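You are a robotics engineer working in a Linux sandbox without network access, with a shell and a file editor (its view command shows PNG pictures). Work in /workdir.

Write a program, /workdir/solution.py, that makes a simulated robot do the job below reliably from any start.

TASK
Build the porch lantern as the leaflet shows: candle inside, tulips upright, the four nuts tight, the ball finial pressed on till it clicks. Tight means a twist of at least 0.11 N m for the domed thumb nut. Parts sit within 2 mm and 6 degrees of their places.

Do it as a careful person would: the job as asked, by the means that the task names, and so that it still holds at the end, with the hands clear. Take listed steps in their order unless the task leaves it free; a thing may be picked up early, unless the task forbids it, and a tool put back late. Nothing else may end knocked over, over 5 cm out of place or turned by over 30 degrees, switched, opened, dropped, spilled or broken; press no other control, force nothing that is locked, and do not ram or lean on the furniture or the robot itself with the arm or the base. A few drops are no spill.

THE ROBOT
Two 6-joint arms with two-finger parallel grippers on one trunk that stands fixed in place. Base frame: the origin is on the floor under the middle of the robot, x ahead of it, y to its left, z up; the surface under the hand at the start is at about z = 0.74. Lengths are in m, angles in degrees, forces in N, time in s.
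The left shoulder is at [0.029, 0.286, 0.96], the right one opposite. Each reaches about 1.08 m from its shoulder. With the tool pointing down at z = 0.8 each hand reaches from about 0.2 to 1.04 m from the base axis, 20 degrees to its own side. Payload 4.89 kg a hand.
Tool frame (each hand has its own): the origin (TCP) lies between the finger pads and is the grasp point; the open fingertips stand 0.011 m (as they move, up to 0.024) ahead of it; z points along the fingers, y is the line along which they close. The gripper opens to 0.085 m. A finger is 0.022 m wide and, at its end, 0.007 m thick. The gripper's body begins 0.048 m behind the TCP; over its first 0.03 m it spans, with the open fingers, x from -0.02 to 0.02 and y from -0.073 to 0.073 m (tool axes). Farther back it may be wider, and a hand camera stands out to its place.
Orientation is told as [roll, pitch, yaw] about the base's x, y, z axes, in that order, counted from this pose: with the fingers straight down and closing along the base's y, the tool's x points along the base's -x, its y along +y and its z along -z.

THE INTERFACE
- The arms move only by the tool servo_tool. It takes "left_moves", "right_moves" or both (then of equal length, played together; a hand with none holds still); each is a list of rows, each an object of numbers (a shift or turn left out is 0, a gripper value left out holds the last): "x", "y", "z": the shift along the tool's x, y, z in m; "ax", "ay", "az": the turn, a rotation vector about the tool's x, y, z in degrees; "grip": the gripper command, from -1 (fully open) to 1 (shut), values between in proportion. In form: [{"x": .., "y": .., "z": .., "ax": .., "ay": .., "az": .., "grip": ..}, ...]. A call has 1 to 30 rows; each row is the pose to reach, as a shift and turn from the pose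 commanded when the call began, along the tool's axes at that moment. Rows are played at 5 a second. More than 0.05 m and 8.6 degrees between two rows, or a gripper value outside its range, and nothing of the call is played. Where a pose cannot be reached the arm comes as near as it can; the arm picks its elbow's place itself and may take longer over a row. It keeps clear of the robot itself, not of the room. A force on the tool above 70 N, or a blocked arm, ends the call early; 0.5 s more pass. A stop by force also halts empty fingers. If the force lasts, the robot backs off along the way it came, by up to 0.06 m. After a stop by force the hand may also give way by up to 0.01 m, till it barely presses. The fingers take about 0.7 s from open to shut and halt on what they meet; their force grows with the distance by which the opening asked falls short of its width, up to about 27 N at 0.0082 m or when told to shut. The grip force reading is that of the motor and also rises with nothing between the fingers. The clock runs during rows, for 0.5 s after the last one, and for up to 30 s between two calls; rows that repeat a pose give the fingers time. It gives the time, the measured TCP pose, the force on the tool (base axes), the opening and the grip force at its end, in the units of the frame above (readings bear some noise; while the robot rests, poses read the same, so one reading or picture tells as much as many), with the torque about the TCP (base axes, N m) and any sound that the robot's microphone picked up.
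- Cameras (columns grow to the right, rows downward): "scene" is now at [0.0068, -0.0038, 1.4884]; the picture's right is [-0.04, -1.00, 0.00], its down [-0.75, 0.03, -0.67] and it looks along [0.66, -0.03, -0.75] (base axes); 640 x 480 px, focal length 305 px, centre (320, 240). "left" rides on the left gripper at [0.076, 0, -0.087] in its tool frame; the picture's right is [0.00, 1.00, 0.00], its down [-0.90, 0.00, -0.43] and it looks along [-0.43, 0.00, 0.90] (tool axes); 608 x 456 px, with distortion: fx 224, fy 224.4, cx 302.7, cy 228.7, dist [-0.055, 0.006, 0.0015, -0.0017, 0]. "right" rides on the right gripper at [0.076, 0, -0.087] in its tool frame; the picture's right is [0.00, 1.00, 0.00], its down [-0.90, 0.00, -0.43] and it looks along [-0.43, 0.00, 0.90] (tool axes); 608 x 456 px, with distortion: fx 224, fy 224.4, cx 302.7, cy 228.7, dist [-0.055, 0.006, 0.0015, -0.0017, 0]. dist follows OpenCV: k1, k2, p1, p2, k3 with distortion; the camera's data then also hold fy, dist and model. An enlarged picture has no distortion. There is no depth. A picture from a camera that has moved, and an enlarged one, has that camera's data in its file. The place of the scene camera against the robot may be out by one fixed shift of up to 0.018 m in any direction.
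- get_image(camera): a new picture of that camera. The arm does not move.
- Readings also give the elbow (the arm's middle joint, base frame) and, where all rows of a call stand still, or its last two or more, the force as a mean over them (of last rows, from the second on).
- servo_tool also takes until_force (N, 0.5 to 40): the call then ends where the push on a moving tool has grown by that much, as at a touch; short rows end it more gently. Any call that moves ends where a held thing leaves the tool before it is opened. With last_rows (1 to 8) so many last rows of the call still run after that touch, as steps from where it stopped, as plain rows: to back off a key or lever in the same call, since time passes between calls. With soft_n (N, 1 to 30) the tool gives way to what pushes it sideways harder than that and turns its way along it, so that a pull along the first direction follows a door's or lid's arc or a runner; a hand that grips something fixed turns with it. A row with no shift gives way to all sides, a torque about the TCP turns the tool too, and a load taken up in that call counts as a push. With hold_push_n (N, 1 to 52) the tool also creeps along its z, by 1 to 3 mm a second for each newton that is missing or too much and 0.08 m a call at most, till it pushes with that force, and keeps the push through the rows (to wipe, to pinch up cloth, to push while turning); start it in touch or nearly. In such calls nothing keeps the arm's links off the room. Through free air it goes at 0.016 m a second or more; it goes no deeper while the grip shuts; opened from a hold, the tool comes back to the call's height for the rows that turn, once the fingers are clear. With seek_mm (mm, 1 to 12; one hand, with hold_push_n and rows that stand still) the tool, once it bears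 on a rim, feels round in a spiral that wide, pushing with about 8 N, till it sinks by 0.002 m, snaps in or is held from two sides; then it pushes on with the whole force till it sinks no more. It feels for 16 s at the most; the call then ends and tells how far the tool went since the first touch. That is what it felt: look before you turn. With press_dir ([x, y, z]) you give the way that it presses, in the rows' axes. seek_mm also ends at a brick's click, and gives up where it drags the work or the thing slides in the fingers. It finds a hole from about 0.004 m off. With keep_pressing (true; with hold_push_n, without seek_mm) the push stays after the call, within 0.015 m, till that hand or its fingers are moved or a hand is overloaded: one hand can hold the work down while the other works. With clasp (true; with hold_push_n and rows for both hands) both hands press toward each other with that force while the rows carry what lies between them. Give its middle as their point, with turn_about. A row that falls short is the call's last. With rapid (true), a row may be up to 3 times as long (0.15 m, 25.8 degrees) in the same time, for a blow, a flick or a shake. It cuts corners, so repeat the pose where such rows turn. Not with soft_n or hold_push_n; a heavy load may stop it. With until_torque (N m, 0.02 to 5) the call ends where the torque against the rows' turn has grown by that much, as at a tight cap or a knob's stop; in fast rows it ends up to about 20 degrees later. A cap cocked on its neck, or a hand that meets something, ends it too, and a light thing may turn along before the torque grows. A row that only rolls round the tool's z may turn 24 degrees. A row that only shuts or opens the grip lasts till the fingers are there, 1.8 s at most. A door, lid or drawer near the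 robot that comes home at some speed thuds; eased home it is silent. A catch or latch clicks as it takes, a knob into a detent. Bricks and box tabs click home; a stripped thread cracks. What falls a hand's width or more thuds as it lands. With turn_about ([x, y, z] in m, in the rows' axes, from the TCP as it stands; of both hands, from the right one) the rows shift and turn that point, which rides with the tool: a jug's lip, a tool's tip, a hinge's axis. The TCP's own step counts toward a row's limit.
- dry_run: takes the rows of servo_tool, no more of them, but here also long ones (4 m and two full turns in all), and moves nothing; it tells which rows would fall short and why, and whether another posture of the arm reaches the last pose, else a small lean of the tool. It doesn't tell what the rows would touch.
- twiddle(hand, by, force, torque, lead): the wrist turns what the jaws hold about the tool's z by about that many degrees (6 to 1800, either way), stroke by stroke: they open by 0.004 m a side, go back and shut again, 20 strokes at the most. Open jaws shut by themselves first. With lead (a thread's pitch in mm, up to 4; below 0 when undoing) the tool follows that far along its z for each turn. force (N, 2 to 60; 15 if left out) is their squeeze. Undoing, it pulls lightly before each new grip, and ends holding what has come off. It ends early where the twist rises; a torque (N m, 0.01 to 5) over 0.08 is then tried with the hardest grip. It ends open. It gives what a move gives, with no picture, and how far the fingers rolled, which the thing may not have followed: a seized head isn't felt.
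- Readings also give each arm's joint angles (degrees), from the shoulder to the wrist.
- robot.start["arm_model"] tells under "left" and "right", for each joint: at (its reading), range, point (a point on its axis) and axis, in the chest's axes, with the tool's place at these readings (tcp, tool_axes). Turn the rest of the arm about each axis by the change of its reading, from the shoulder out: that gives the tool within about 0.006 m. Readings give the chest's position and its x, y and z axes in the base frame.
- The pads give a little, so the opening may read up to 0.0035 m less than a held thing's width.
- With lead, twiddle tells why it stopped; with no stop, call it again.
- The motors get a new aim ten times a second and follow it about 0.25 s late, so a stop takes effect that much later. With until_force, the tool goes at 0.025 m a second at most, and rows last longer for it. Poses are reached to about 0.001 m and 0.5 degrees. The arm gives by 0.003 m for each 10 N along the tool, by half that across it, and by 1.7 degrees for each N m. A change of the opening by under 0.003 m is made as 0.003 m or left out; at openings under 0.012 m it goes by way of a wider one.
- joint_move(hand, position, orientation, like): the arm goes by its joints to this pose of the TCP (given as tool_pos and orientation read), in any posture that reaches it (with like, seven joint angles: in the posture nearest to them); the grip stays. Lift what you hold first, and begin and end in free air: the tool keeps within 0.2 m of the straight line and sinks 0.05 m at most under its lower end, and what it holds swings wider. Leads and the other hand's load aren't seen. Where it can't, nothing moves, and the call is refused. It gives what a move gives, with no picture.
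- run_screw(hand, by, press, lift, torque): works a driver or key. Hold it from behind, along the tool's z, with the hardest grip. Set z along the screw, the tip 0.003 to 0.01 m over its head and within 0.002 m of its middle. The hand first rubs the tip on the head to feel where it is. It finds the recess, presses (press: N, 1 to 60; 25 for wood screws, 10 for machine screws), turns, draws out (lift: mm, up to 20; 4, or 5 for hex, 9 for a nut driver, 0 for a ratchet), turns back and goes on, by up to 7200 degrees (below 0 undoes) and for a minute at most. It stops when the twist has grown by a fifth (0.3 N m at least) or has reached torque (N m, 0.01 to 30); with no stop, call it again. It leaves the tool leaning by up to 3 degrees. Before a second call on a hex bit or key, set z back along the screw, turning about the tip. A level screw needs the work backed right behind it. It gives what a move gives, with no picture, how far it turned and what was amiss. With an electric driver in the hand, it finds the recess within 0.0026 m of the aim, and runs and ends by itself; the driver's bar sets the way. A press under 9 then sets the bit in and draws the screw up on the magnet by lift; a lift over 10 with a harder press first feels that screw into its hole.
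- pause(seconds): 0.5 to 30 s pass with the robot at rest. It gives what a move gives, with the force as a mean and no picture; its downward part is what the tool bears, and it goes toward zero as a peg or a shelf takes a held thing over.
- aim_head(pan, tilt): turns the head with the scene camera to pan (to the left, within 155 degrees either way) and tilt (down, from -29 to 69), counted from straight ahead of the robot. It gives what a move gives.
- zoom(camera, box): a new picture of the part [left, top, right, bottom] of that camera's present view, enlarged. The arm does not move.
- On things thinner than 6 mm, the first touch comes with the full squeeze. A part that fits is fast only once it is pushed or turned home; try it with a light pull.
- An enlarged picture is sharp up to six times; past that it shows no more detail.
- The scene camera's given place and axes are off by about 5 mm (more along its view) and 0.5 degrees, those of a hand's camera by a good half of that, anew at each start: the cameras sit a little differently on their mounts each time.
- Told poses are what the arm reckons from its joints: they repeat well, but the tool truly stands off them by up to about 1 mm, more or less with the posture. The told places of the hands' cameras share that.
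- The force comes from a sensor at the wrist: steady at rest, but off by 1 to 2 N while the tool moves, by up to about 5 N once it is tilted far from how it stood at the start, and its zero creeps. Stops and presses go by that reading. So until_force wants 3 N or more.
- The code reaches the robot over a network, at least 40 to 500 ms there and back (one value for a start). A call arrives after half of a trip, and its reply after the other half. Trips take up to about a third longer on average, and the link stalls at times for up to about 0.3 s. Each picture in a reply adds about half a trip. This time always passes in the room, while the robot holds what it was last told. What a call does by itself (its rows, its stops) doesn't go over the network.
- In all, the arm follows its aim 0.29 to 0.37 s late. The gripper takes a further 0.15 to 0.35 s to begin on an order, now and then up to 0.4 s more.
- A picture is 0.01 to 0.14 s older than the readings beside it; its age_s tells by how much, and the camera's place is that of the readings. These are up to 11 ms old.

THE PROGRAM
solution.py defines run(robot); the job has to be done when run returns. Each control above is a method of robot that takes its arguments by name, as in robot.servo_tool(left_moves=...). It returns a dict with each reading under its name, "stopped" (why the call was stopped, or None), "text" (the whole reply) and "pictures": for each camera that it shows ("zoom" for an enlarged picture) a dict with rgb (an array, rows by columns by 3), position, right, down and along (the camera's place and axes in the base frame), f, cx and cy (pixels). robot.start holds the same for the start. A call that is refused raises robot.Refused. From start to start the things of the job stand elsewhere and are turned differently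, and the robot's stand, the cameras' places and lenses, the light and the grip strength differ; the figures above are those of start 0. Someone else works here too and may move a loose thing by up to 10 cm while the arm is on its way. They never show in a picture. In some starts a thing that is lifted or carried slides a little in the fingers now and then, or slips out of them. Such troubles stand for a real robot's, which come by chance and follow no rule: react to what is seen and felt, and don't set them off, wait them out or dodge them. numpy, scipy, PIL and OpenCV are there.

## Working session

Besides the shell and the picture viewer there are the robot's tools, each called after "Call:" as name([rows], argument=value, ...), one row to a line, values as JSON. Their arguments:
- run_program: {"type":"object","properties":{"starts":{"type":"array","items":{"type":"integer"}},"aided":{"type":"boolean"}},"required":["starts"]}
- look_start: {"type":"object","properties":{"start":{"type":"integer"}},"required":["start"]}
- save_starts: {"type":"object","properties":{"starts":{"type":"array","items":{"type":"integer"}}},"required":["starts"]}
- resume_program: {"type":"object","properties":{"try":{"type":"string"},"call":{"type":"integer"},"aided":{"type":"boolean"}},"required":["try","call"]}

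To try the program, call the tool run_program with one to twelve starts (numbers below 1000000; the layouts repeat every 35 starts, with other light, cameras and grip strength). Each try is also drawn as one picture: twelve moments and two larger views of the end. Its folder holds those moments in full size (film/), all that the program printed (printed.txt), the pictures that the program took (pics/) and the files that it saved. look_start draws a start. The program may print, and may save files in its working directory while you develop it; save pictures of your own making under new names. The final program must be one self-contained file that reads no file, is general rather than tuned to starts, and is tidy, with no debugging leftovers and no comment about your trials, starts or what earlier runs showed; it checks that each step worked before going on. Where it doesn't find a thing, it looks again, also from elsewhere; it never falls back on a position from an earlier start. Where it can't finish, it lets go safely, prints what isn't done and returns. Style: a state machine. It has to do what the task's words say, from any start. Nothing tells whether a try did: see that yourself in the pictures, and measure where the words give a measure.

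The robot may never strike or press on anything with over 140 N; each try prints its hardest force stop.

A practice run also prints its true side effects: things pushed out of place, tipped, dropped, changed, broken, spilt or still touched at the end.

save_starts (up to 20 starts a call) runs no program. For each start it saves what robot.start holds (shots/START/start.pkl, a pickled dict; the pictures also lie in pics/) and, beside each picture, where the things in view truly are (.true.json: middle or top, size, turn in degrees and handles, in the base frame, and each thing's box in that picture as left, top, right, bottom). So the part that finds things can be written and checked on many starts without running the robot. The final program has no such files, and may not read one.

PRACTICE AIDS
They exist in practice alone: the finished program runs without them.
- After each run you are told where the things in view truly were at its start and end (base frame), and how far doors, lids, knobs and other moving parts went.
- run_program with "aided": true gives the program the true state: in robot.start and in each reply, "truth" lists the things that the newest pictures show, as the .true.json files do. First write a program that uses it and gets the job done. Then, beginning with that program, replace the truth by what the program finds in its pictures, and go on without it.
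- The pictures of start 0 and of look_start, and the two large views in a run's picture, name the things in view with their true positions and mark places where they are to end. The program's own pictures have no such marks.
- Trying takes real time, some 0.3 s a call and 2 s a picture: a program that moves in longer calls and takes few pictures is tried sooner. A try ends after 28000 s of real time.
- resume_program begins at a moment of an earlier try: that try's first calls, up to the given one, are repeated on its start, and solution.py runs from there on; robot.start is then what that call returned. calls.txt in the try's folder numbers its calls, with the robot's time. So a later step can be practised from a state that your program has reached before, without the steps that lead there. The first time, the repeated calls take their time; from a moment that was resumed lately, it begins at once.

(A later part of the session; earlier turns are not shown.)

Call:
run_program(starts=[41,44,36,38,12,15,17,18,19,20], aided=true)

```text
start 41: the program ran to its end; ended at 2145 s after 585 calls; force stops 0; side effects: none; picture: runs/028_start41/film.png
truly, at the start (base frame, m): lantern base middle [0.535, 0.06, 0.828], turned -90.0 degrees; candle holder middle [0.437, -0.304, 0.758], turned 147.0 degrees; battery candle middle [0.369, 0.15, 0.78], turned 121.0 degrees; grooved corner post middle [0.495, 0.18, 0.809], turned -90.0 degrees; tulip panel middle [0.47, -0.1, 0.807], turned -90.0 degrees; grooved corner post middle [0.575, 0.18, 0.809], turned -90.0 degrees; tulip panel middle [0.515, -0.1, 0.807], turned -90.0 degrees; grooved corner post middle [0.495, 0.24, 0.809], turned 0.0 degrees; tulip panel middle [0.56, -0.1, 0.807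], turned -90.0 degrees; grooved corner post middle [0.575, 0.24, 0.809], turned 0.0 degrees; tulip panel middle [0.605, -0.1, 0.807], turned -90.0 degrees; lantern top frame middle [0.57, 0.355, 0.766], turned -90.0 degrees; lantern roof middle [0.647, -0.226, 0.78], turned 24.0 degrees; domed thumb nut middle [0.438, 0.296, 0.756], turned -17.0 degrees; domed thumb nut middle [0.647, 0.197, 0.756], turned -15.0 degrees; domed thumb nut middle [0.363, 0.21, 0.756], turned 174.0 degrees
truly, at the end (base frame, m): lantern base middle [0.536, 0.063, 0.828], turned -90.0 degrees; battery candle middle [0.536, 0.063, 0.801], turned 115.0 degrees; grooved corner post middle [0.586, 0.113, 0.827], turned 178.0 degrees; tulip panel middle [0.586, 0.063, 0.828], turned -90.0 degrees; grooved corner post middle [0.486, 0.014, 0.827], turned 0.0 degrees; tulip panel middle [0.536, 0.114, 0.828], turned 180.0 degrees; grooved corner post middle [0.585, 0.013, 0.827], turned 89.0 degrees; tulip panel middle [0.536, 0.014, 0.828], turned 180.0 degrees; grooved corner post middle [0.486, 0.114, 0.827], turned -90.0 degrees; tulip panel middle [0.486, 0.064, 0.828], turned -90.0 degrees; lantern top frame middle [0.536, 0.064, 0.892], turned -90.0 degrees; lantern roof middle [0.536, 0.064, 0.92], turned 90.0 degrees; domed thumb nut middle [0.585, 0.013, 0.907], turned -73.0 degrees; domed thumb nut middle [0.486, 0.114, 0.907], turned 22.0 degrees; domed thumb nut middle [0.485, 0.014, 0.907], turned 15.0 degrees; domed thumb nut middle [0.586, 0.113, 0.907], turned 2.0 degrees
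locate: the candle is not where it was
the lantern is built

start 44: the program ran to its end; ended at 673 s after 264 calls; force stops 0; side effects: none; picture: runs/028_start44/film.png
truly, at the start (base frame, m): lantern base middle [0.485, 0.11, 0.828], turned -90.0 degrees; candle holder middle [0.452, -0.224, 0.758], turned 76.0 degrees; battery candle middle [0.333, 0.168, 0.78], turned 16.0 degrees; grooved corner post middle [0.445, 0.23, 0.809], turned -90.0 degrees; tulip panel middle [0.42, -0.05, 0.807], turned -90.0 degrees; grooved corner post middle [0.525, 0.23, 0.809], turned -90.0 degrees; tulip panel middle [0.465, -0.05, 0.807], turned -90.0 degrees; grooved corner post middle [0.445, 0.29, 0.809], turned 0.0 degrees; tulip panel middle [0.51, -0.05, 0.807], turned -90.0 degrees; grooved corner post middle [0.525, 0.29, 0.809], turned 0.0 degrees; tulip panel middle [0.555, -0.05, 0.807], turned -90.0 degrees; lantern top frame middle [0.52, 0.405, 0.766], turned -90.0 degrees; lantern roof middle [0.567, -0.25, 0.78], turned -40.0 degrees; domed thumb nut middle [0.568, 0.227, 0.756], turned -33.0 degrees; domed thumb nut middle [0.308, 0.093, 0.756], turned -57.0 degrees; domed thumb nut middle [0.593, 0.266, 0.756], turned -13.0 degrees
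truly, at the end (base frame, m): lantern base middle [0.485, 0.11, 0.828], turned -90.0 degrees; candle holder middle [0.485, 0.11, 0.776], turned 76.0 degrees; battery candle middle [0.485, 0.11, 0.801], turned 16.0 degrees; grooved corner post middle [0.535, 0.16, 0.827], turned 180.0 degrees; tulip panel middle [0.42, -0.05, 0.807], turned -90.0 degrees; grooved corner post middle [0.435, 0.06, 0.827], turned 0.0 degrees; tulip panel middle [0.465, -0.05, 0.807], turned -90.0 degrees; grooved corner post middle [0.535, 0.061, 0.827], turned 90.0 degrees; tulip panel middle [0.51, -0.05, 0.807], turned -90.0 degrees; grooved corner post middle [0.572, 0.305, 0.774], turned 179.0 degrees; tulip panel middle [0.555, -0.05, 0.807], turned -90.0 degrees; lantern top frame middle [0.52, 0.405, 0.766], turned -90.0 degrees; lantern roof middle [0.567, -0.25, 0.78], turned -40.0 degrees; domed thumb nut middle [0.372, 0.383, 0.756], turned -30.0 degrees; domed thumb nut middle [0.308, 0.093, 0.756], turned -57.0 degrees; domed thumb nut middle [0.593, 0.266, 0.756], turned -13.0 degrees
locate: no way to take the nut
carry: the left arm stopped in row 11 (left hand): the held thing left the tool; the commanded pose is now the measured one
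locate: the post is not where it was
locate: the post is not where it was
locate: the post is not where it was
locate: the post is not where it was
locate: the post is not where it was
locate: the post is not where it was
choose: no way to take a post
choose: no way to take a post
choose: no way to take a post
choose: no way to take a post
choose: no way to take a post
choose: no way to take a post
choose: no way to take a post
not done: post, panel, panel, panel, panel, frame, nut, nut, nut, nut, roof, finial

start 36: the program ran to its end; ended at 2141 s after 615 calls; force stops 0; side effects: none; picture: runs/028_start36/film.png
truly, at the start (base frame, m): lantern base middle [0.575, 0.03, 0.828], turned 91.0 degrees; candle holder middle [0.529, -0.232, 0.758], turned -89.0 degrees; battery candle middle [0.433, -0.186, 0.78], turned -41.0 degrees; grooved corner post middle [0.534, 0.173, 0.809], turned -89.0 degrees; tulip panel middle [0.512, -0.107, 0.807], turned -89.0 degrees; grooved corner post middle [0.614, 0.174, 0.809], turned -89.0 degrees; tulip panel middle [0.557, -0.107, 0.807], turned -89.0 degrees; grooved corner post middle [0.533, 0.233, 0.809], turned 1.0 degrees; tulip panel middle [0.602, -0.106, 0.807], turned -89.0 degrees; grooved corner post middle [0.613, 0.234, 0.809], turned 1.0 degrees; tulip panel middle [0.647, -0.106, 0.807], turned -89.0 degrees; lantern top frame middle [0.607, 0.349, 0.766], turned -89.0 degrees; lantern roof middle [0.591, -0.341, 0.778], turned -49.0 degrees; domed thumb nut middle [0.442, 0.355, 0.756], turned -105.0 degrees; domed thumb nut middle [0.573, 0.231, 0.756], turned -28.0 degrees; domed thumb nut middle [0.475, 0.425, 0.756], turned 82.0 degrees
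truly, at the end (base frame, m): lantern base middle [0.574, 0.031, 0.828], turned 92.0 degrees; candle holder middle [0.574, 0.032, 0.776], turned -90.0 degrees; battery candle middle [0.574, 0.032, 0.801], turned -39.0 degrees; grooved corner post middle [0.623, 0.083, 0.827], turned -178.0 degrees; tulip panel middle [0.624, 0.033, 0.828], turned -88.0 degrees; grooved corner post middle [0.523, 0.08, 0.827], turned -88.0 degrees; tulip panel middle [0.575, -0.018, 0.828], turned -178.0 degrees; grooved corner post middle [0.626, -0.017, 0.827], turned 91.0 degrees; tulip panel middle [0.573, 0.082, 0.828], turned -178.0 degrees; grooved corner post middle [0.526, -0.02, 0.827], turned 2.0 degrees; tulip panel middle [0.524, 0.03, 0.828], turned -88.0 degrees; lantern top frame middle [0.574, 0.032, 0.892], turned -88.0 degrees; lantern roof middle [0.574, 0.032, 0.92], turned 3.0 degrees; domed thumb nut middle [0.626, -0.017, 0.907], turned -28.0 degrees; domed thumb nut middle [0.523, 0.08, 0.907], turned -31.0 degrees; domed thumb nut middle [0.623, 0.083, 0.907], turned -43.0 degrees
locate: the holder is not where it was
lift: the left arm stopped in row 4 (left hand): the held thing left the tool; the commanded pose is now the measured one
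set_down: the right arm stopped in row 25 (right hand): the held thing left the tool; the commanded pose is now the measured one
the lantern is built

start 38: the program ran to its end; ended at 698 s after 350 calls; force stops 0; side effects: none; picture: runs/028_start38/film.png
truly, at the start (base frame, m): lantern base middle [0.474, 0.073, 0.828], turned -89.0 degrees; candle holder middle [0.353, -0.24, 0.758], turned -170.0 degrees; battery candle middle [0.3, -0.056, 0.78], turned 12.0 degrees; grooved corner post middle [0.432, 0.192, 0.809], turned -89.0 degrees; tulip panel middle [0.411, -0.088, 0.807], turned -89.0 degrees; grooved corner post middle [0.512, 0.193, 0.809], turned -89.0 degrees; tulip panel middle [0.456, -0.088, 0.807], turned -89.0 degrees; grooved corner post middle [0.431, 0.252, 0.809], turned 1.0 degrees; tulip panel middle [0.501, -0.087, 0.807], turned -89.0 degrees; grooved corner post middle [0.511, 0.253, 0.809], turned 1.0 degrees; tulip panel middle [0.545, -0.086, 0.807], turned -89.0 degrees; lantern top frame middle [0.505, 0.368, 0.766], turned -89.0 degrees; lantern roof middle [0.537, -0.247, 0.78], turned 166.0 degrees; domed thumb nut middle [0.296, 0.088, 0.756], turned -94.0 degrees; domed thumb nut middle [0.299, 0.261, 0.756], turned 58.0 degrees; domed thumb nut middle [0.613, 0.308, 0.748], turned 91.0 degrees
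truly, at the end (base frame, m): lantern base middle [0.48, 0.066, 0.828], turned -82.0 degrees; candle holder middle [0.48, 0.065, 0.776], turned -163.0 degrees; battery candle middle [0.481, 0.065, 0.801], turned -9.0 degrees; grooved corner post middle [0.523, 0.121, 0.827], turned -172.0 degrees; tulip panel middle [0.53, 0.072, 0.828], turned -82.0 degrees; grooved corner post middle [0.424, 0.108, 0.827], turned -83.0 degrees; tulip panel middle [0.394, -0.305, 0.751], turned -179.0 degrees; grooved corner post middle [0.536, 0.022, 0.827], turned 96.0 degrees; tulip panel middle [0.473, 0.115, 0.828], turned -173.0 degrees; grooved corner post middle [0.437, 0.009, 0.827], turned 9.0 degrees; tulip panel middle [0.487, 0.016, 0.828], turned -172.0 degrees; lantern top frame middle [0.505, 0.368, 0.766], turned -89.0 degrees; lantern roof middle [0.538, -0.247, 0.78], turned 166.0 degrees; domed thumb nut middle [0.296, 0.088, 0.756], turned -94.0 degrees; domed thumb nut middle [0.299, 0.261, 0.756], turned 58.0 degrees; domed thumb nut middle [0.613, 0.308, 0.748], turned 91.0 degrees
align: the lantern is not where it was
missed: the panel sticks 118.3 mm over its seat
locate: the panel is not where it was
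choose: no way to take a panel
the panel is gone from [495. -93. 806.]
choose: no way to take a panel
choose: no way to take a panel
choose: no way to take a panel
choose: no way to take a panel
choose: no way to take a panel
choose: no way to take a panel
choose: no way to take a panel
choose: no way to take a panel
choose: no way to take a panel
choose: no way to take a panel
choose: no way to take a panel
choose: no way to take a panel
choose: no way to take a panel
not done: panel, frame, nut, nut, nut, nut, roof, finial

start 12: the program ran to its end; ended at 2103 s after 622 calls; force stops 0; side effects: none; picture: runs/028_start12/film.png
truly, at the start (base frame, m): lantern base middle [0.47, 0.088, 0.828], turned -92.0 degrees; candle holder middle [0.443, -0.253, 0.758], turned -76.0 degrees; battery candle middle [0.477, -0.164, 0.78], turned -8.0 degrees; grooved corner post middle [0.542, 0.201, 0.809], turned -90.0 degrees; tulip panel middle [0.52, -0.08, 0.807], turned -90.0 degrees; grooved corner post middle [0.622, 0.201, 0.809], turned -90.0 degrees; tulip panel middle [0.565, -0.079, 0.807], turned -90.0 degrees; grooved corner post middle [0.542, 0.261, 0.809], turned 0.0 degrees; tulip panel middle [0.61, -0.079, 0.807], turned -90.0 degrees; grooved corner post middle [0.622, 0.261, 0.809], turned 0.0 degrees; tulip panel middle [0.654, -0.078, 0.807], turned -90.0 degrees; lantern top frame middle [0.616, 0.376, 0.766], turned -90.0 degrees; lantern roof middle [0.628, -0.259, 0.78], turned 2.0 degrees; domed thumb nut middle [0.454, 0.381, 0.756], turned -44.0 degrees; domed thumb nut middle [0.502, 0.199, 0.756], turned -64.0 degrees; domed thumb nut middle [0.579, 0.175, 0.756], turned 2.0 degrees
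truly, at the end (base frame, m): lantern base middle [0.469, 0.09, 0.828], turned -92.0 degrees; candle holder middle [0.469, 0.089, 0.776], turned -62.0 degrees; battery candle middle [0.469, 0.09, 0.801], turned -10.0 degrees; grooved corner post middle [0.52, 0.138, 0.827], turned 178.0 degrees; tulip panel middle [0.518, 0.089, 0.828], turned -92.0 degrees; grooved corner post middle [0.42, 0.142, 0.827], turned -92.0 degrees; tulip panel middle [0.47, 0.14, 0.828], turned 178.0 degrees; grooved corner post middle [0.517, 0.038, 0.827], turned 88.0 degrees; tulip panel middle [0.466, 0.04, 0.828], turned 178.0 degrees; grooved corner post middle [0.417, 0.041, 0.827], turned -2.0 degrees; tulip panel middle [0.419, 0.092, 0.828], turned -92.0 degrees; lantern top frame middle [0.468, 0.09, 0.892], turned -92.0 degrees; lantern roof middle [0.468, 0.09, 0.92], turned -2.0 degrees; domed thumb nut middle [0.521, 0.138, 0.907], turned -44.0 degrees; domed thumb nut middle [0.421, 0.141, 0.907], turned -33.0 degrees; domed thumb nut middle [0.417, 0.041, 0.907], turned -95.0 degrees
the lantern is built

start 15: the program ran to its end; ended at 2264 s after 604 calls; force stops 0; side effects: none; picture: runs/028_start15/film.png
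truly, at the start (base frame, m): lantern base middle [0.509, 0.084, 0.828], turned -81.0 degrees; candle holder middle [0.408, -0.187, 0.758], turned -69.0 degrees; battery candle middle [0.366, -0.103, 0.78], turned -135.0 degrees; grooved corner post middle [0.495, 0.23, 0.809], turned -90.0 degrees; tulip panel middle [0.47, -0.05, 0.807], turned -90.0 degrees; grooved corner post middle [0.575, 0.23, 0.809], turned -90.0 degrees; tulip panel middle [0.515, -0.05, 0.807], turned -90.0 degrees; grooved corner post middle [0.495, 0.29, 0.809], turned 0.0 degrees; tulip panel middle [0.56, -0.05, 0.807], turned -90.0 degrees; grooved corner post middle [0.575, 0.29, 0.809], turned 0.0 degrees; tulip panel middle [0.605, -0.05, 0.807], turned -90.0 degrees; lantern top frame middle [0.57, 0.405, 0.766], turned -90.0 degrees; lantern roof middle [0.661, -0.245, 0.779], turned 179.0 degrees; domed thumb nut middle [0.642, 0.249, 0.756], turned -70.0 degrees; domed thumb nut middle [0.577, 0.184, 0.756], turned -82.0 degrees; domed thumb nut middle [0.666, 0.313, 0.747], turned -5.0 degrees
truly, at the end (base frame, m): lantern base middle [0.507, 0.084, 0.828], turned -83.0 degrees; grooved corner post middle [0.551, 0.14, 0.827], turned -173.0 degrees; tulip panel middle [0.557, 0.09, 0.828], turned -83.0 degrees; grooved corner post middle [0.451, 0.128, 0.827], turned -83.0 degrees; tulip panel middle [0.514, 0.034, 0.828], turned -173.0 degrees; grooved corner post middle [0.563, 0.04, 0.827], turned 97.0 degrees; tulip panel middle [0.501, 0.134, 0.828], turned -173.0 degrees; grooved corner post middle [0.463, 0.028, 0.827], turned 7.0 degrees; tulip panel middle [0.458, 0.078, 0.828], turned -83.0 degrees; lantern top frame middle [0.507, 0.084, 0.892], turned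 -83.0 degrees; lantern roof middle [0.507, 0.084, 0.92], turned -173.0 degrees; domed thumb nut middle [0.463, 0.029, 0.907], turned -82.0 degrees; domed thumb nut middle [0.55, 0.14, 0.907], turned -58.0 degrees; domed thumb nut middle [0.451, 0.128, 0.907], turned -150.0 degrees; domed thumb nut middle [0.562, 0.041, 0.907], turned -58.0 degrees; ball finial middle [0.507, 0.084, 0.958], turned -38.0 degrees
the lantern is built

start 17: the program ran to its end; ended at 2035 s after 644 calls; force stops 0; side effects: none; picture: runs/028_start17/film.png
truly, at the start (base frame, m): lantern base middle [0.635, -0.029, 0.828], turned -90.0 degrees; candle holder middle [0.579, -0.39, 0.758], turned 93.0 degrees; battery candle middle [0.45, 0.005, 0.78], turned 19.0 degrees; grooved corner post middle [0.594, 0.091, 0.809], turned -90.0 degrees; tulip panel middle [0.571, -0.19, 0.807], turned -90.0 degrees; grooved corner post middle [0.674, 0.091, 0.809], turned -90.0 degrees; tulip panel middle [0.616, -0.189, 0.807], turned -90.0 degrees; grooved corner post middle [0.594, 0.151, 0.809], turned 0.0 degrees; tulip panel middle [0.661, -0.189, 0.807], turned -90.0 degrees; grooved corner post middle [0.674, 0.151, 0.809], turned 0.0 degrees; tulip panel middle [0.706, -0.189, 0.807], turned -90.0 degrees; lantern top frame middle [0.668, 0.266, 0.766], turned -90.0 degrees; lantern roof middle [0.695, -0.391, 0.78], turned 27.0 degrees; domed thumb nut middle [0.512, 0.13, 0.756], turned -43.0 degrees; domed thumb nut middle [0.444, -0.08, 0.756], turned -83.0 degrees; domed thumb nut middle [0.553, 0.234, 0.756], turned -169.0 degrees
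truly, at the end (base frame, m): lantern base middle [0.634, -0.029, 0.828], turned -91.0 degrees; battery candle middle [0.634, -0.03, 0.801], turned 29.0 degrees; grooved corner post middle [0.685, 0.019, 0.827], turned 179.0 degrees; tulip panel middle [0.685, -0.031, 0.828], turned -91.0 degrees; grooved corner post middle [0.586, 0.022, 0.827], turned -91.0 degrees; tulip panel middle [0.634, -0.08, 0.828], turned 179.0 degrees; grooved corner post middle [0.684, -0.081, 0.827], turned 89.0 degrees; tulip panel middle [0.636, 0.02, 0.828], turned 179.0 degrees; grooved corner post middle [0.584, -0.078, 0.827], turned -1.0 degrees; tulip panel middle [0.585, -0.028, 0.828], turned -91.0 degrees; lantern top frame middle [0.634, -0.03, 0.892], turned -91.0 degrees; lantern roof middle [0.635, -0.03, 0.92], turned 89.0 degrees; domed thumb nut middle [0.683, -0.08, 0.907], turned -77.0 degrees; domed thumb nut middle [0.583, -0.078, 0.907], turned 72.0 degrees; domed thumb nut middle [0.586, 0.022, 0.907], turned 59.0 degrees; domed thumb nut middle [0.686, 0.02, 0.907], turned -77.0 degrees
lift: the left arm stopped in row 4 (left hand): the held thing left the tool; the commanded pose is now the measured one
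the lantern is built

start 18: the program ran to its end; ended at 2000 s after 640 calls; force stops 0; side effects: none; picture: runs/028_start18/film.png
truly, at the start (base frame, m): lantern base middle [0.614, 0.121, 0.828], turned -78.0 degrees; candle holder middle [0.468, -0.177, 0.758], turned -108.0 degrees; battery candle middle [0.398, -0.121, 0.78], turned 102.0 degrees; grooved corner post middle [0.545, 0.23, 0.809], turned -90.0 degrees; tulip panel middle [0.52, -0.05, 0.807], turned -90.0 degrees; grooved corner post middle [0.625, 0.23, 0.809], turned -90.0 degrees; tulip panel middle [0.565, -0.05, 0.807], turned -90.0 degrees; grooved corner post middle [0.545, 0.29, 0.809], turned 0.0 degrees; tulip panel middle [0.61, -0.05, 0.807], turned -90.0 degrees; grooved corner post middle [0.625, 0.29, 0.809], turned 0.0 degrees; tulip panel middle [0.655, -0.05, 0.807], turned -90.0 degrees; lantern top frame middle [0.62, 0.405, 0.766], turned -90.0 degrees; lantern roof middle [0.572, -0.282, 0.779], turned -173.0 degrees; domed thumb nut middle [0.38, 0.286, 0.748], turned 85.0 degrees; domed thumb nut middle [0.453, 0.405, 0.756], turned -100.0 degrees; domed thumb nut middle [0.404, 0.412, 0.756], turned -113.0 degrees
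truly, at the end (base frame, m): lantern base middle [0.615, 0.124, 0.828], turned -78.0 degrees; candle holder middle [0.615, 0.124, 0.776], turned -102.0 degrees; battery candle middle [0.615, 0.124, 0.801], turned 99.0 degrees; grooved corner post middle [0.654, 0.183, 0.827], turned -168.0 degrees; tulip panel middle [0.664, 0.134, 0.828], turned -78.0 degrees; grooved corner post middle [0.556, 0.162, 0.827], turned -77.0 degrees; tulip panel middle [0.626, 0.074, 0.828], turned -168.0 degrees; grooved corner post middle [0.675, 0.085, 0.827], turned 103.0 degrees; tulip panel middle [0.604, 0.172, 0.828], turned -168.0 degrees; grooved corner post middle [0.577, 0.064, 0.827], turned 12.0 degrees; tulip panel middle [0.566, 0.113, 0.828], turned -78.0 degrees; lantern top frame middle [0.615, 0.123, 0.892], turned -78.0 degrees; lantern roof middle [0.615, 0.124, 0.92], turned -167.0 degrees; domed thumb nut middle [0.556, 0.162, 0.907], turned -62.0 degrees; domed thumb nut middle [0.577, 0.064, 0.907], turned -55.0 degrees; domed thumb nut middle [0.654, 0.183, 0.907], turned 17.0 degrees
set_down: the left arm stopped in row 15 (left hand): the held thing left the tool; the commanded pose is now the measured one
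locate: the finial is not where it was
the lantern is built

start 19: the program ran to its end; ended at 2023 s after 613 calls; force stops 0; side effects: none; picture: runs/028_start19/film.png
truly, at the start (base frame, m): lantern base middle [0.41, 0.065, 0.828], turned 90.0 degrees; candle holder middle [0.478, -0.317, 0.758], turned 120.0 degrees; battery candle middle [0.217, -0.078, 0.775], turned 41.0 degrees; grooved corner post middle [0.395, 0.18, 0.809], turned -90.0 degrees; tulip panel middle [0.37, -0.1, 0.807], turned -90.0 degrees; grooved corner post middle [0.475, 0.18, 0.809], turned -90.0 degrees; tulip panel middle [0.415, -0.1, 0.807], turned -90.0 degrees; grooved corner post middle [0.395, 0.24, 0.809], turned 0.0 degrees; tulip panel middle [0.46, -0.1, 0.807], turned -90.0 degrees; grooved corner post middle [0.475, 0.24, 0.809], turned 0.0 degrees; tulip panel middle [0.505, -0.1, 0.807], turned -90.0 degrees; lantern top frame middle [0.47, 0.355, 0.766], turned -90.0 degrees; lantern roof middle [0.345, -0.288, 0.78], turned -13.0 degrees; domed thumb nut middle [0.298, 0.372, 0.756], turned -39.0 degrees; domed thumb nut middle [0.269, 0.176, 0.756], turned 148.0 degrees; domed thumb nut middle [0.53, 0.157, 0.756], turned -126.0 degrees
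truly, at the end (base frame, m): lantern base middle [0.409, 0.067, 0.828], turned 89.0 degrees; candle holder middle [0.409, 0.067, 0.776], turned 134.0 degrees; grooved corner post middle [0.46, 0.116, 0.827], turned -179.0 degrees; tulip panel middle [0.46, 0.066, 0.828], turned -91.0 degrees; grooved corner post middle [0.358, 0.018, 0.827], turned -1.0 degrees; tulip panel middle [0.409, 0.117, 0.828], turned 179.0 degrees; grooved corner post middle [0.458, 0.016, 0.827], turned 88.0 degrees; tulip panel middle [0.408, 0.017, 0.828], turned 179.0 degrees; grooved corner post middle [0.36, 0.118, 0.827], turned -91.0 degrees; tulip panel middle [0.359, 0.068, 0.828], turned -91.0 degrees; lantern top frame middle [0.409, 0.068, 0.892], turned -91.0 degrees; lantern roof middle [0.409, 0.068, 0.92], turned -1.0 degrees; domed thumb nut middle [0.458, 0.016, 0.907], turned -32.0 degrees; domed thumb nut middle [0.36, 0.118, 0.907], turned -30.0 degrees; domed thumb nut middle [0.46, 0.116, 0.907], turned 30.0 degrees; domed thumb nut middle [0.358, 0.018, 0.907], turned -2.0 degrees
locate: the nut is not where it was
the lantern is built

start 20: the program ran to its end; ended at 2236 s after 657 calls; force stops 0; side effects: none; picture: runs/028_start20/film.png
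truly, at the start (base frame, m): lantern base middle [0.677, 0.007, 0.828], turned -90.0 degrees; candle holder middle [0.598, -0.361, 0.758], turned 21.0 degrees; battery candle middle [0.533, 0.116, 0.78], turned 87.0 degrees; grooved corner post middle [0.638, 0.128, 0.809], turned -90.0 degrees; tulip panel middle [0.611, -0.152, 0.807], turned -90.0 degrees; grooved corner post middle [0.718, 0.127, 0.809], turned -90.0 degrees; tulip panel middle [0.656, -0.153, 0.807], turned -90.0 degrees; grooved corner post middle [0.638, 0.188, 0.809], turned 0.0 degrees; tulip panel middle [0.701, -0.153, 0.807], turned -90.0 degrees; grooved corner post middle [0.718, 0.187, 0.809], turned 0.0 degrees; tulip panel middle [0.746, -0.153, 0.807], turned -90.0 degrees; lantern top frame middle [0.714, 0.302, 0.766], turned -90.0 degrees; lantern roof middle [0.724, -0.331, 0.78], turned -139.0 degrees; domed thumb nut middle [0.788, 0.084, 0.756], turned -14.0 degrees; domed thumb nut middle [0.506, -0.023, 0.756], turned 10.0 degrees; domed thumb nut middle [0.509, 0.243, 0.756], turned -126.0 degrees
truly, at the end (base frame, m): lantern base middle [0.679, 0.009, 0.828], turned -91.0 degrees; candle holder middle [0.678, 0.009, 0.776], turned 50.0 degrees; battery candle middle [0.678, 0.009, 0.801], turned 86.0 degrees; grooved corner post middle [0.729, 0.058, 0.827], turned 179.0 degrees; tulip panel middle [0.728, 0.008, 0.828], turned -92.0 degrees; grooved corner post middle [0.627, -0.04, 0.827], turned 0.0 degrees; tulip panel middle [0.677, -0.041, 0.828], turned 179.0 degrees; grooved corner post middle [0.727, -0.042, 0.827], turned 89.0 degrees; tulip panel middle [0.68, 0.059, 0.828], turned 179.0 degrees; grooved corner post middle [0.63, 0.06, 0.827],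 turned -92.0 degrees; tulip panel middle [0.628, 0.01, 0.828], turned -91.0 degrees; lantern top frame middle [0.679, 0.009, 0.892], turned -91.0 degrees; lantern roof middle [0.679, 0.009, 0.92], turned -91.0 degrees; domed thumb nut middle [0.727, -0.042, 0.907], turned -157.0 degrees; domed thumb nut middle [0.627, -0.04, 0.907], turned -93.0 degrees; domed thumb nut middle [0.73, 0.058, 0.907], turned -2.0 degrees
grasp: the fingers missed the nut
the nut is gone from [505. -23. 756.]
the lantern is built
```

```bash
cd /workdir; grep -n "" runs/028_start44/log.txt | sed -n '/carry post/,$p' | tail -90 | cut -c1-220
```

```text
263:  . verify panel [554.83 -49.27 806.37] 0.0 0.0 0
264:  . verify roof [ 569.52 -250.69  779.34] 0.0 0.0 0
265:  . verify finial [357.86  62.18 758.46] 0.71 0.99 145
266:  . verify nut [309.06  41.73 756.5 ] 0.77 1.0 155
267:  . verify nut [308.43  93.69 756.54] 0.75 1.0 170
268:  . verify nut [593.3  265.97 756.44] 0.0 0.0 0
269:  . verify nut [372.22 382.18 756.41] 0.0 0.0 0
270:# found a post at [234.1  71.6 751.2], tilt 90, merit 0.53
271: [237 t=568 k68] choose post 
272: [237 t=568 k68] locate post right
273:  . measure post [ 234.53  132.65  751.17  -32.86   90.   -123.81] 0.12 0.56 79
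274:# locate: the post is not where it was
275: [242 t=586 k69] recover post right
276: [242 t=586 k69] choose post 
277: [242 t=586 k69] hunt post 
278:  . verify frame [520.31 405.26 765.48] 0.0 0.0 0
279:  . verify panel [509.82 -49.46 806.35] 0.0 0.0 0
280:  . verify panel [464.9  -49.52 806.38] 0.85 0.0 13
281:  . verify panel [419.93 -49.49 806.35] 0.8 0.73 77
282:  . verify panel [554.83 -49.27 806.37] 0.0 0.0 0
283:  . verify roof [ 569.52 -250.69  779.34] 0.0 0.0 0
284:  . verify finial [357.86  62.18 758.46] 0.78 0.99 164
285:  . verify nut [309.06  41.73 756.5 ] 0.83 1.0 143
286:  . verify nut [308.43  93.69 756.54] 0.76 1.0 155
287:  . verify nut [593.3  265.97 756.44] 0.0 0.0 0
288:  . verify nut [372.22 382.18 756.41] 0.75 0.99 61
289:# found a post at [233.8 104.9 751.2], tilt 90, merit 0.50
290: [248 t=602 k69] choose post 
291: [248 t=602 k69] locate post right
292:  . measure post [236.09 166.28 751.16  90.    -0.    -2.43] 0.11 0.49 85
293:# locate: the post is not where it was
294: [251 t=618 k70] recover post right
295: [251 t=618 k70] choose post 
296: [251 t=618 k70] hunt post 
297:  . verify frame [520.31 405.26 765.48] 0.0 0.0 0
298:  . verify panel [509.82 -49.46 806.35] 0.0 0.0 0
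299:  . verify panel [464.9  -49.52 806.38] 0.77 0.0 11
300:  . verify panel [419.93 -49.49 806.35] 0.72 0.77 75
301:  . verify panel [554.83 -49.27 806.37] 0.0 0.0 0
302:  . verify roof [ 569.52 -250.69  779.34] 0.0 0.0 0
303:  . verify finial [357.86  62.18 758.46] 0.73 0.99 159
304:  . verify nut [309.06  41.73 756.5 ] 0.87 1.0 136
305:  . verify nut [308.43  93.69 756.54] 0.8 1.0 145
306:  . verify nut [593.3  265.97 756.44] 0.0 0.0 0
307:  . verify nut [372.22 382.18 756.41] 0.76 1.0 90
308:# found a post at [185.7 -21.3 751.2], tilt 90, merit 0.51
309: [256 t=634 k70] choose post 
310: [256 t=634 k70] locate post right
311:  . measure post [121.13 -25.51 751.16 -90.     0.   -86.21] 0.14 0.62 79
312:# locate: the post is not where it was
313: [259 t=650 k71] recover post right
314: [259 t=650 k71] choose post 
315: [259 t=650 k71] hunt post 
316:  . verify frame [520.31 405.26 765.48] 0.0 0.0 0
317:  . verify panel [509.82 -49.46 806.35] 0.0 0.0 0
318:  . verify panel [464.9  -49.52 806.38] 0.0 0.0 0
319:  . verify panel [419.93 -49.49 806.35] 0.96 0.84 9
320:  . verify panel [554.83 -49.27 806.37] 0.0 0.0 0
321:  . verify roof [ 569.52 -250.69  779.34] 0.0 0.0 0
322:  . verify finial [357.86  62.18 758.46] 0.68 0.99 120
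323:  . verify nut [309.06  41.73 756.5 ] 0.73 1.0 178
324:  . verify nut [308.43  93.69 756.54] 0.73 1.0 122
325:  . verify nut [593.3  265.97 756.44] 0.0 0.0 0
326:  . verify nut [372.22 382.18 756.41] 0.0 0.0 0
327:# found a post at [224.5 122.1 760.8], tilt 87, merit 0.50
328: [263 t=660 k71] choose post 
329:# choose: no way to take a post
330: [263 t=660 k71] recover post 
331: [263 t=660 k71] choose post 
332:# choose: no way to take a post
333: [263 t=660 k71] recover post 
334: [263 t=660 k71] choose post 
335:# choose: no way to take a post
336: [263 t=660 k71] recover post 
337: [263 t=660 k71] choose post 
338:# choose: no way to take a post
339: [263 t=660 k71] recover post 
340: [263 t=660 k71] choose post 
341:# choose: no way to take a post
342: [263 t=660 k71] recover post 
343: [263 t=660 k71] choose post 
344:# choose: no way to take a post
345: [263 t=660 k71] recover post 
346: [263 t=660 k71] choose post 
347:# choose: no way to take a post
348: [263 t=660 k71] recover post 
349: [263 t=660 k71] choose post 
350: [263 t=660 k71] finish post 
351: [264 t=673 k71] report post 
352:# not done: post, panel, panel, panel, panel, frame, nut, nut, nut, nut, roof, finial
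```

View /workdir/runs/028_start44/film.png

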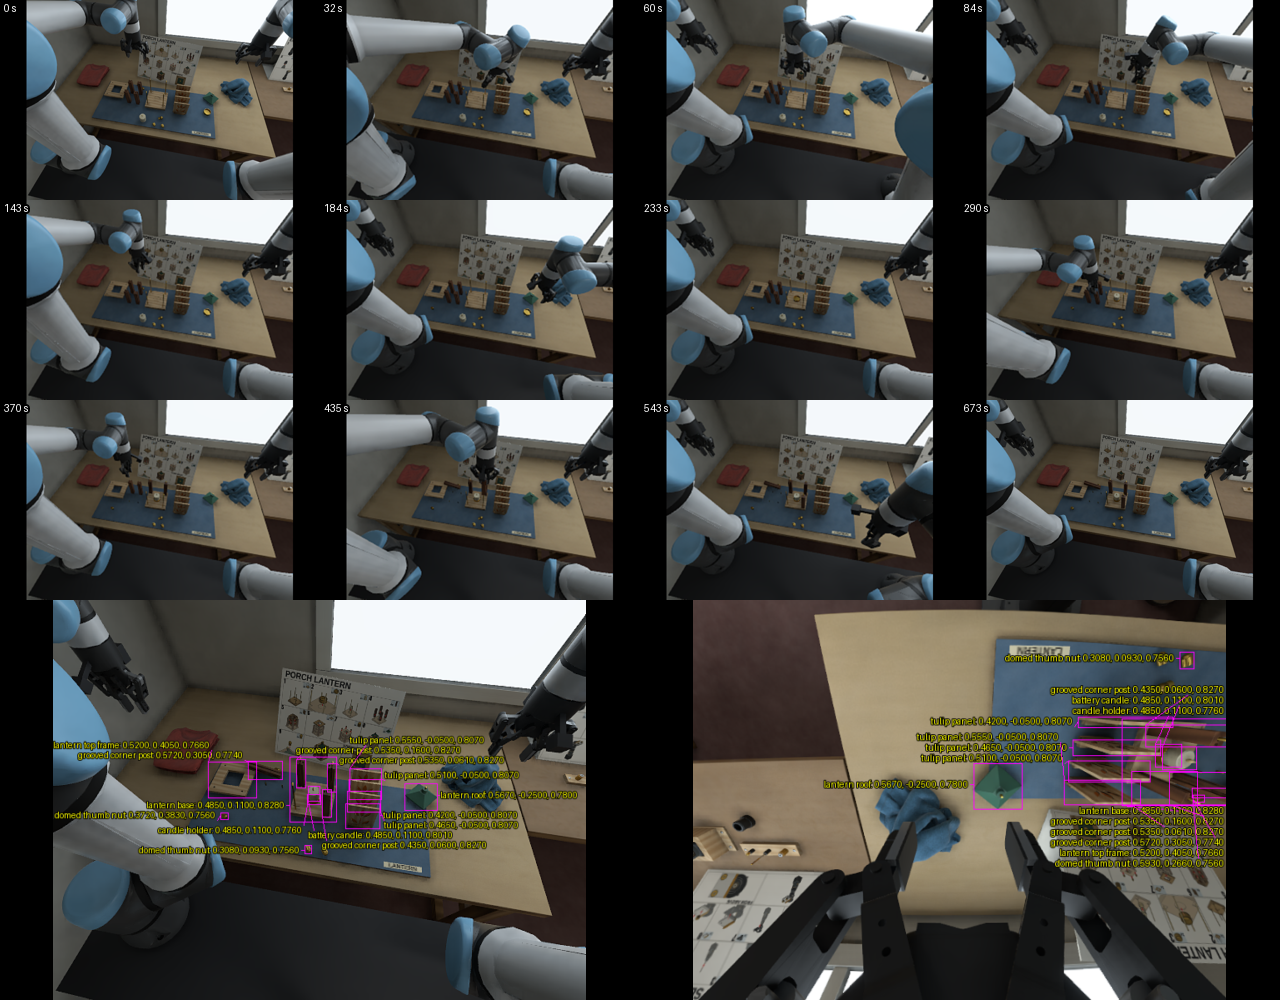

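```bash
cd /workdir; grep -n "" runs/028_start44/log.txt | sed -n '40,262p' | grep -v "verify" | cut -c1-200
```

```text
43:  . lantern [ 0.37 -0.15  0.   -0.   -0.    0.11] 0.87 0.93 238
44: [49 t=135 k2] choose holder 
45: [49 t=135 k2] locate holder left
46:  . measure nut [ 573.98  236.16  756.41 -180.     90.     57.2 ] 0.82 1.0 85
47:  . plan stage [ -19.5    7.1   10.3  -90.     0.  -110. ] [ 574.37  223.66  775.91 -180.    -20.    147.2 ] -117.31
48:  . measure nut [ 574.01  235.96  756.54 -180.     90.     57.15] 0.8 1.0 151
49: [54 t=149 k4] grasp holder left
50:  . grasp 29.4 20.9 20.6 [-0.2  0.9  0.8] [-0.2   0.87  0.07 -0.15  0.2   0.42]
51: [58 t=158 k4] lift holder left
52:  . held  [ 0.08  0.66 -0.02 -0.06  0.    0.04] 0.84 0.91 47 0.84 0.89
53: [60 t=160 k5] set_down holder left
54:  . held  [ 0.09  0.65 -0.02 -0.06  0.    0.05] 0.83 0.98 47 0.83 0.89
55:  . down stopped in row 11 (left hand): the force on the tool changed by as much as was asked; the commanded pose now lies on the row's line, as far along as the tool got -0.13 [ 0.2 -0.5  0.7]
56: [64 t=170 k6] leave holder left
57: [66 t=174 k6] choose holder left
58: [66 t=174 k6] locate holder right
59:  . measure holder [ 451.76 -223.68  748.27    0.02    0.01    0.01] 0.76 0.98 104
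60:  . plan fit [   0.      0.     28.11 -180.      0.   -165.  ] [ 451.76 -223.69  776.38  179.98   -0.   -164.99] 14.15
61:  . measure holder [ 451.75 -223.6   748.33    0.02   -0.      0.01] 0.77 0.99 208
62: [72 t=191 k8] grasp holder right
63:  . grasp 28.9 44.1 43.8 [0.2 0.4 0.2] [ 0.05 -0.39 -0.56  0.22  0.11 -0.29]
64: [76 t=200 k8] lift holder right
65:  . held  [-0.1  -0.5  -0.15 -0.01  0.42 -0.  ] 0.76 0.98 85 0.76 0.82
66: [78 t=202 k9] carry holder right
67: [79 t=207 k9] align holder right
68:  . held  [ 0.06 -0.49 -0.04  0.04  0.04 -0.  ] 0.76 0.98 85 0.76 0.8
69:  . lantern [-0.68  0.05  0.01 -0.   -0.01 -0.01] 0.93 0.94 365
70:  . align 1.25 0.4 165.15
71:  . held  [-0.16 -0.43 -0.06  0.09  0.24 -0.  ] 0.7 0.97 85 0.7 0.75
72:  . lantern [ 0.    0.04  0.04 -0.   -0.01 -0.01] 0.87 0.97 236
73:  . align 0.38 0.35 25.07
74: [90 t=220 k15] insert holder right
75:  . lower True -0.12 [0.1 0.6 0.4] [-0.06 -0.02 -0.02]
76: [91 t=223 k15] release holder right
77: [93 t=227 k15] check holder right
78:  . lantern [-0.06 -0.05  0.02  0.   -0.01 -0.  ] 0.91 0.98 207
79:  . fitted holder [-0.05 -0.46 -1.1  -0.5   0.68 -0.  ] 0.69 0.99 80 0.69 0.72
80:# fitted a holder
81: [94 t=227 k17] choose holder right
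82: [94 t=227 k17] locate candle left
83:  . measure candle [333.55 168.82 747.38  -0.02  -0.     0.  ] 0.81 0.94 106
84:  . plan fit [  0.     0.    44.89 180.     0.   165.  ] [ 333.55  168.84  792.27 -179.98    0.01  165.  ] 15.4
85:  . measure candle [333.13 168.08 749.7   -0.03  -0.09   0.  ] 0.72 0.94 213
86: [100 t=245 k19] grasp candle left
87:  . grasp 29.1 38.0 38 [0.2 0.3 0.4] [ 0.13 -0.14 -0.    0.2   0.29 -0.2 ]
88: [104 t=254 k19] lift candle left
89:  . held  [ 0.25 -0.11  0.16  0.03  0.1  -0.  ] 0.86 0.96 76 0.86 0.86
90: [106 t=256 k20] carry candle left
91: [107 t=260 k20] align candle left
92:  . held  [ 0.28 -0.1   0.14  0.06  0.13 -0.  ] 0.85 0.97 76 0.85 0.85
93:  . lantern [ 0.89 -0.22  0.08 -0.01 -0.01  0.07] 0.84 0.71 518
94:  . align 1.86 0.28 150.55
95:  . held  [ 0.2  -0.1   0.23 -0.02  0.07 -0.  ] 0.86 0.96 77 0.86 0.86
96:  . lantern [ 0.06  0.1   0.15 -0.   -0.01 -0.08] 0.81 0.77 336
97:  . align 0.97 0.13 24.66
98: [114 t=268 k26] insert candle left
99:  . lower True 1.26 [ 0.5 -0.1  0.3] [-0.01  0.05  0.03]
100: [115 t=272 k26] release candle left
101: [117 t=276 k26] check candle left
102:  . lantern [-0.17  0.23  0.04 -0.   -0.01 -0.01] 0.82 0.84 255
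103:  . fitted candle [ 0.76 -0.44  0.09  0.55 -0.03 -0.  ] 0.71 0.93 80 0.71 0.71
104:# fitted a candle
105: [118 t=276 k28] choose candle left
106: [118 t=276 k28] locate post left
107:  . measure post [445.6  230.18 747.95   0.04  -0.01  89.61] 0.86 0.98 114
108:  . plan fit [  0.     0.   108.23 180.     0.   180.  ] [445.67 230.16 856.18 179.96   0.01 -90.39] 14.21
109:  . measure post [445.04 230.25 749.74  -0.09  -0.1   89.66] 0.77 0.99 226
110: [123 t=288 k30] grasp post left
111:  . grasp 29.8 22.0 22.2 [ 0.2  0.5 -0.5] [-0.03 -0.14  0.07  0.21  0.1  -0.24]
112: [127 t=297 k30] lift post left
113:  . held  [ 0.08 -0.21  0.14 -0.23 -0.11 -0.02] 0.85 1.0 74 0.85 0.86
114: [129 t=299 k31] carry post left
115: [130 t=305 k31] align post left
116:  . held  [-0.11 -0.24  0.13 -0.23 -0.01 -0.06] 0.9 0.91 74 0.9 0.91
117:  . lantern [ 0.17  0.04  0.1  -0.01 -0.01  0.  ] 0.86 0.82 424
118:  . align 0.2 0.36 28.0
119: [133 t=307 k34] insert post left
120:  . lower False 127.9 [-0.1  0.6 -0.6] [-0.08 -0.02  0.02]
121:  . lower True 1.3 [ 0.2 -0.3  0.5] [0.04 0.03 0.01]
122: [135 t=317 k34] release post left
123: [137 t=321 k34] check post left
124:  . lantern [-0.06 -0.34  0.05 -0.   -0.   -0.04] 0.83 0.78 333
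125:  . fitted post [-0.57  0.73  0.66  0.06  0.17  0.51] 0.87 0.95 99 0.87 0.87
126:# fitted a post
127: [138 t=321 k36] choose post left
128: [138 t=321 k36] locate post left
129:  . measure post [445.52 290.31 747.95  -0.04  -0.03 179.46] 0.86 1.0 115
130:  . plan fit [   0.      0.    108.23 -180.      0.    -90.  ] [ 445.58  290.24  856.17 -179.97   -0.04   89.46] 13.01
131:  . measure post [444.83 290.47 749.75  -0.06   0.08 179.99] 0.76 1.0 228
132: [142 t=330 k38] grasp post left
133:  . grasp 30.3 22.0 22.2 [0.8 0.  0. ] [ 0.44  0.22  0.08  0.28  0.14 -0.31]
134: [146 t=340 k38] lift post left
135:  . held SLID [-1.28  0.14  7.35 -0.22  1.38 -0.1 ] 0.91 0.97 79 0.43 0.91
136: [148 t=341 k39] carry post left
137: [149 t=347 k39] align post left
138:  . held  [-0.03 -0.15  0.03 -0.13  0.01 -0.03] 0.92 0.91 80 0.92 0.92
139:  . lantern [ 0.22  0.12  0.17 -0.01 -0.01  0.23] 0.82 0.79 577
140:  . align 2.01 0.42 28.69
141: [152 t=350 k42] insert post left
142:  . lower False 128.2 [ 0.6 -0.1 -0.6] [0.03 0.15 0.02]
143:  . lower True 0.5 [0.5 0.2 0.2] [-0.04  0.05  0.01]
144: [155 t=361 k42] release post left
145: [157 t=364 k42] check post left
146:  . lantern [-0.25  0.1   0.11 -0.   -0.    0.05] 0.8 0.79 399
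147:  . fitted post [-0.06 -0.27  0.79 -0.11  0.07 -0.12] 0.89 0.97 100 0.89 0.9
148:# fitted a post
149: [158 t=364 k44] choose post left
150: [158 t=364 k44] locate post left
151:  . measure post [525.14 291.12 747.97   0.04   0.02 179.75] 0.79 0.99 114
152:  . plan fit [  0.     0.   108.23 180.     0.    -0.  ] [ 525.11  291.2   856.2  -179.96    0.02  179.75] 13.73
153:  . measure post [ 525.19  290.59  748.41    0.02   -0.03 -179.97] 0.77 0.99 229
154: [162 t=375 k46] grasp post left
155:  . grasp 29.5 22.0 22.2 [0.4 0.2 0.4] [-0.35 -0.12  0.64 -0.02 -0.33  0.03]
156: [166 t=384 k46] lift post left
157:  . held  [-0.29 -0.05 -0.26  0.05  0.03 -0.01] 0.85 0.99 76 0.85 0.86
158: [168 t=386 k47] carry post left
159:  . EXTRA servo_tool {'heard': 'thud'}
160:# carry: the left arm stopped in row 11 (left hand): the held thing left the tool; the commanded pose is now the measured one
161: [169 t=389 k47] recover post left
162: [169 t=389 k47] choose post 
163: [169 t=389 k47] hunt post 
176:  . lantern [ 0.21 -0.15  0.09 -0.    0.   -0.2 ] 0.81 0.79 927
177: [173 t=396 k49] choose post 
178: [173 t=396 k49] locate post left
179:  . measure post [525.62 230.49 747.95   0.03  -0.04  90.  ] 0.86 0.98 115
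180:  . plan fit [  0.     0.   108.23 180.     0.    -0.  ] [ 525.68  230.41  856.17 -179.97   -0.04   90.  ] 12.94
181:  . measure post [525.2  230.38 748.48   0.04  -0.1   89.93] 0.82 0.99 230
182: [178 t=413 k51] grasp post left
183:  . grasp 29.8 22.0 22.2 [0.1 0.2 0.8] [-0.09  0.23  0.31 -0.04  0.4   0.03]
184: [182 t=423 k51] lift post left
185:  . held  [-0.25  0.39 -0.14  0.23  0.02 -0.08] 0.91 0.94 77 0.91 0.91
186: [184 t=424 k52] carry post left
187: [185 t=430 k52] align post left
188:  . held  [-0.24  0.24 -0.16  0.02 -0.01 -0.04] 0.91 0.92 76 0.91 0.91
189:  . lantern [ 0.52  0.39  0.18 -0.01 -0.    0.24] 0.81 0.71 791
190:  . align 0.4 0.28 28.83
191: [190 t=435 k55] insert post left
192:  . lower False 127.63 [ 0.1  0.6 -0.3] [-0.07  0.08  0.03]
193:  . lower True 0.13 [0.4 0.7 0.7] [-0.06  0.08  0.02]
194: [193 t=446 k55] release post left
195: [195 t=450 k55] check post left
196:  . lantern [-0.07 -0.32  0.04 -0.   -0.   -0.11] 0.83 0.74 273
197:  . fitted post [ 0.42  0.1   0.78 -0.2  -0.09 -0.01] 0.87 0.96 99 0.87 0.88
198:# fitted a post
199: [196 t=450 k57] choose post left
200: [196 t=450 k57] hunt post left
212:  . lantern [-0.35 -0.24  0.24 -0.   -0.02  0.04] 0.78 0.64 1863
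213:# found a post at [ 235.3 -281.   751.2], tilt 90, merit 0.74
214: [217 t=496 k65] choose post left
215: [217 t=496 k65] locate post right
216:  . measure post [ 235.96 -341.56  751.16  106.92   89.99 -162.37] 0.13 0.5 85
217:# locate: the post is not where it was
218: [220 t=518 k66] recover post right
219: [220 t=518 k66] choose post 
220: [220 t=518 k66] hunt post 
232:# found a post at [ 234.4 -128.1  751.1], tilt 90, merit 0.48
233: [224 t=526 k66] choose post 
234: [224 t=526 k66] locate post right
235:  . measure post [ 233.2  -188.13  751.17  -90.     -0.     -0.78] 0.09 0.5 79
236:# locate: the post is not where it was
237: [226 t=535 k67] recover post right
238: [226 t=535 k67] choose post 
239: [226 t=535 k67] hunt post 
251:# found a post at [233.9  22.9 800.1], tilt 0, merit 0.44
252: [230 t=544 k67] choose post 
253: [230 t=544 k67] locate post left
254:  . measure post [231.77  25.5  739.91   0.09  -0.01 -91.41] 0.27 1.0 111
255:# locate: the post is not where it was
256: [233 t=557 k68] recover post left
257: [233 t=557 k68] choose post 
258: [233 t=557 k68] hunt post 
```

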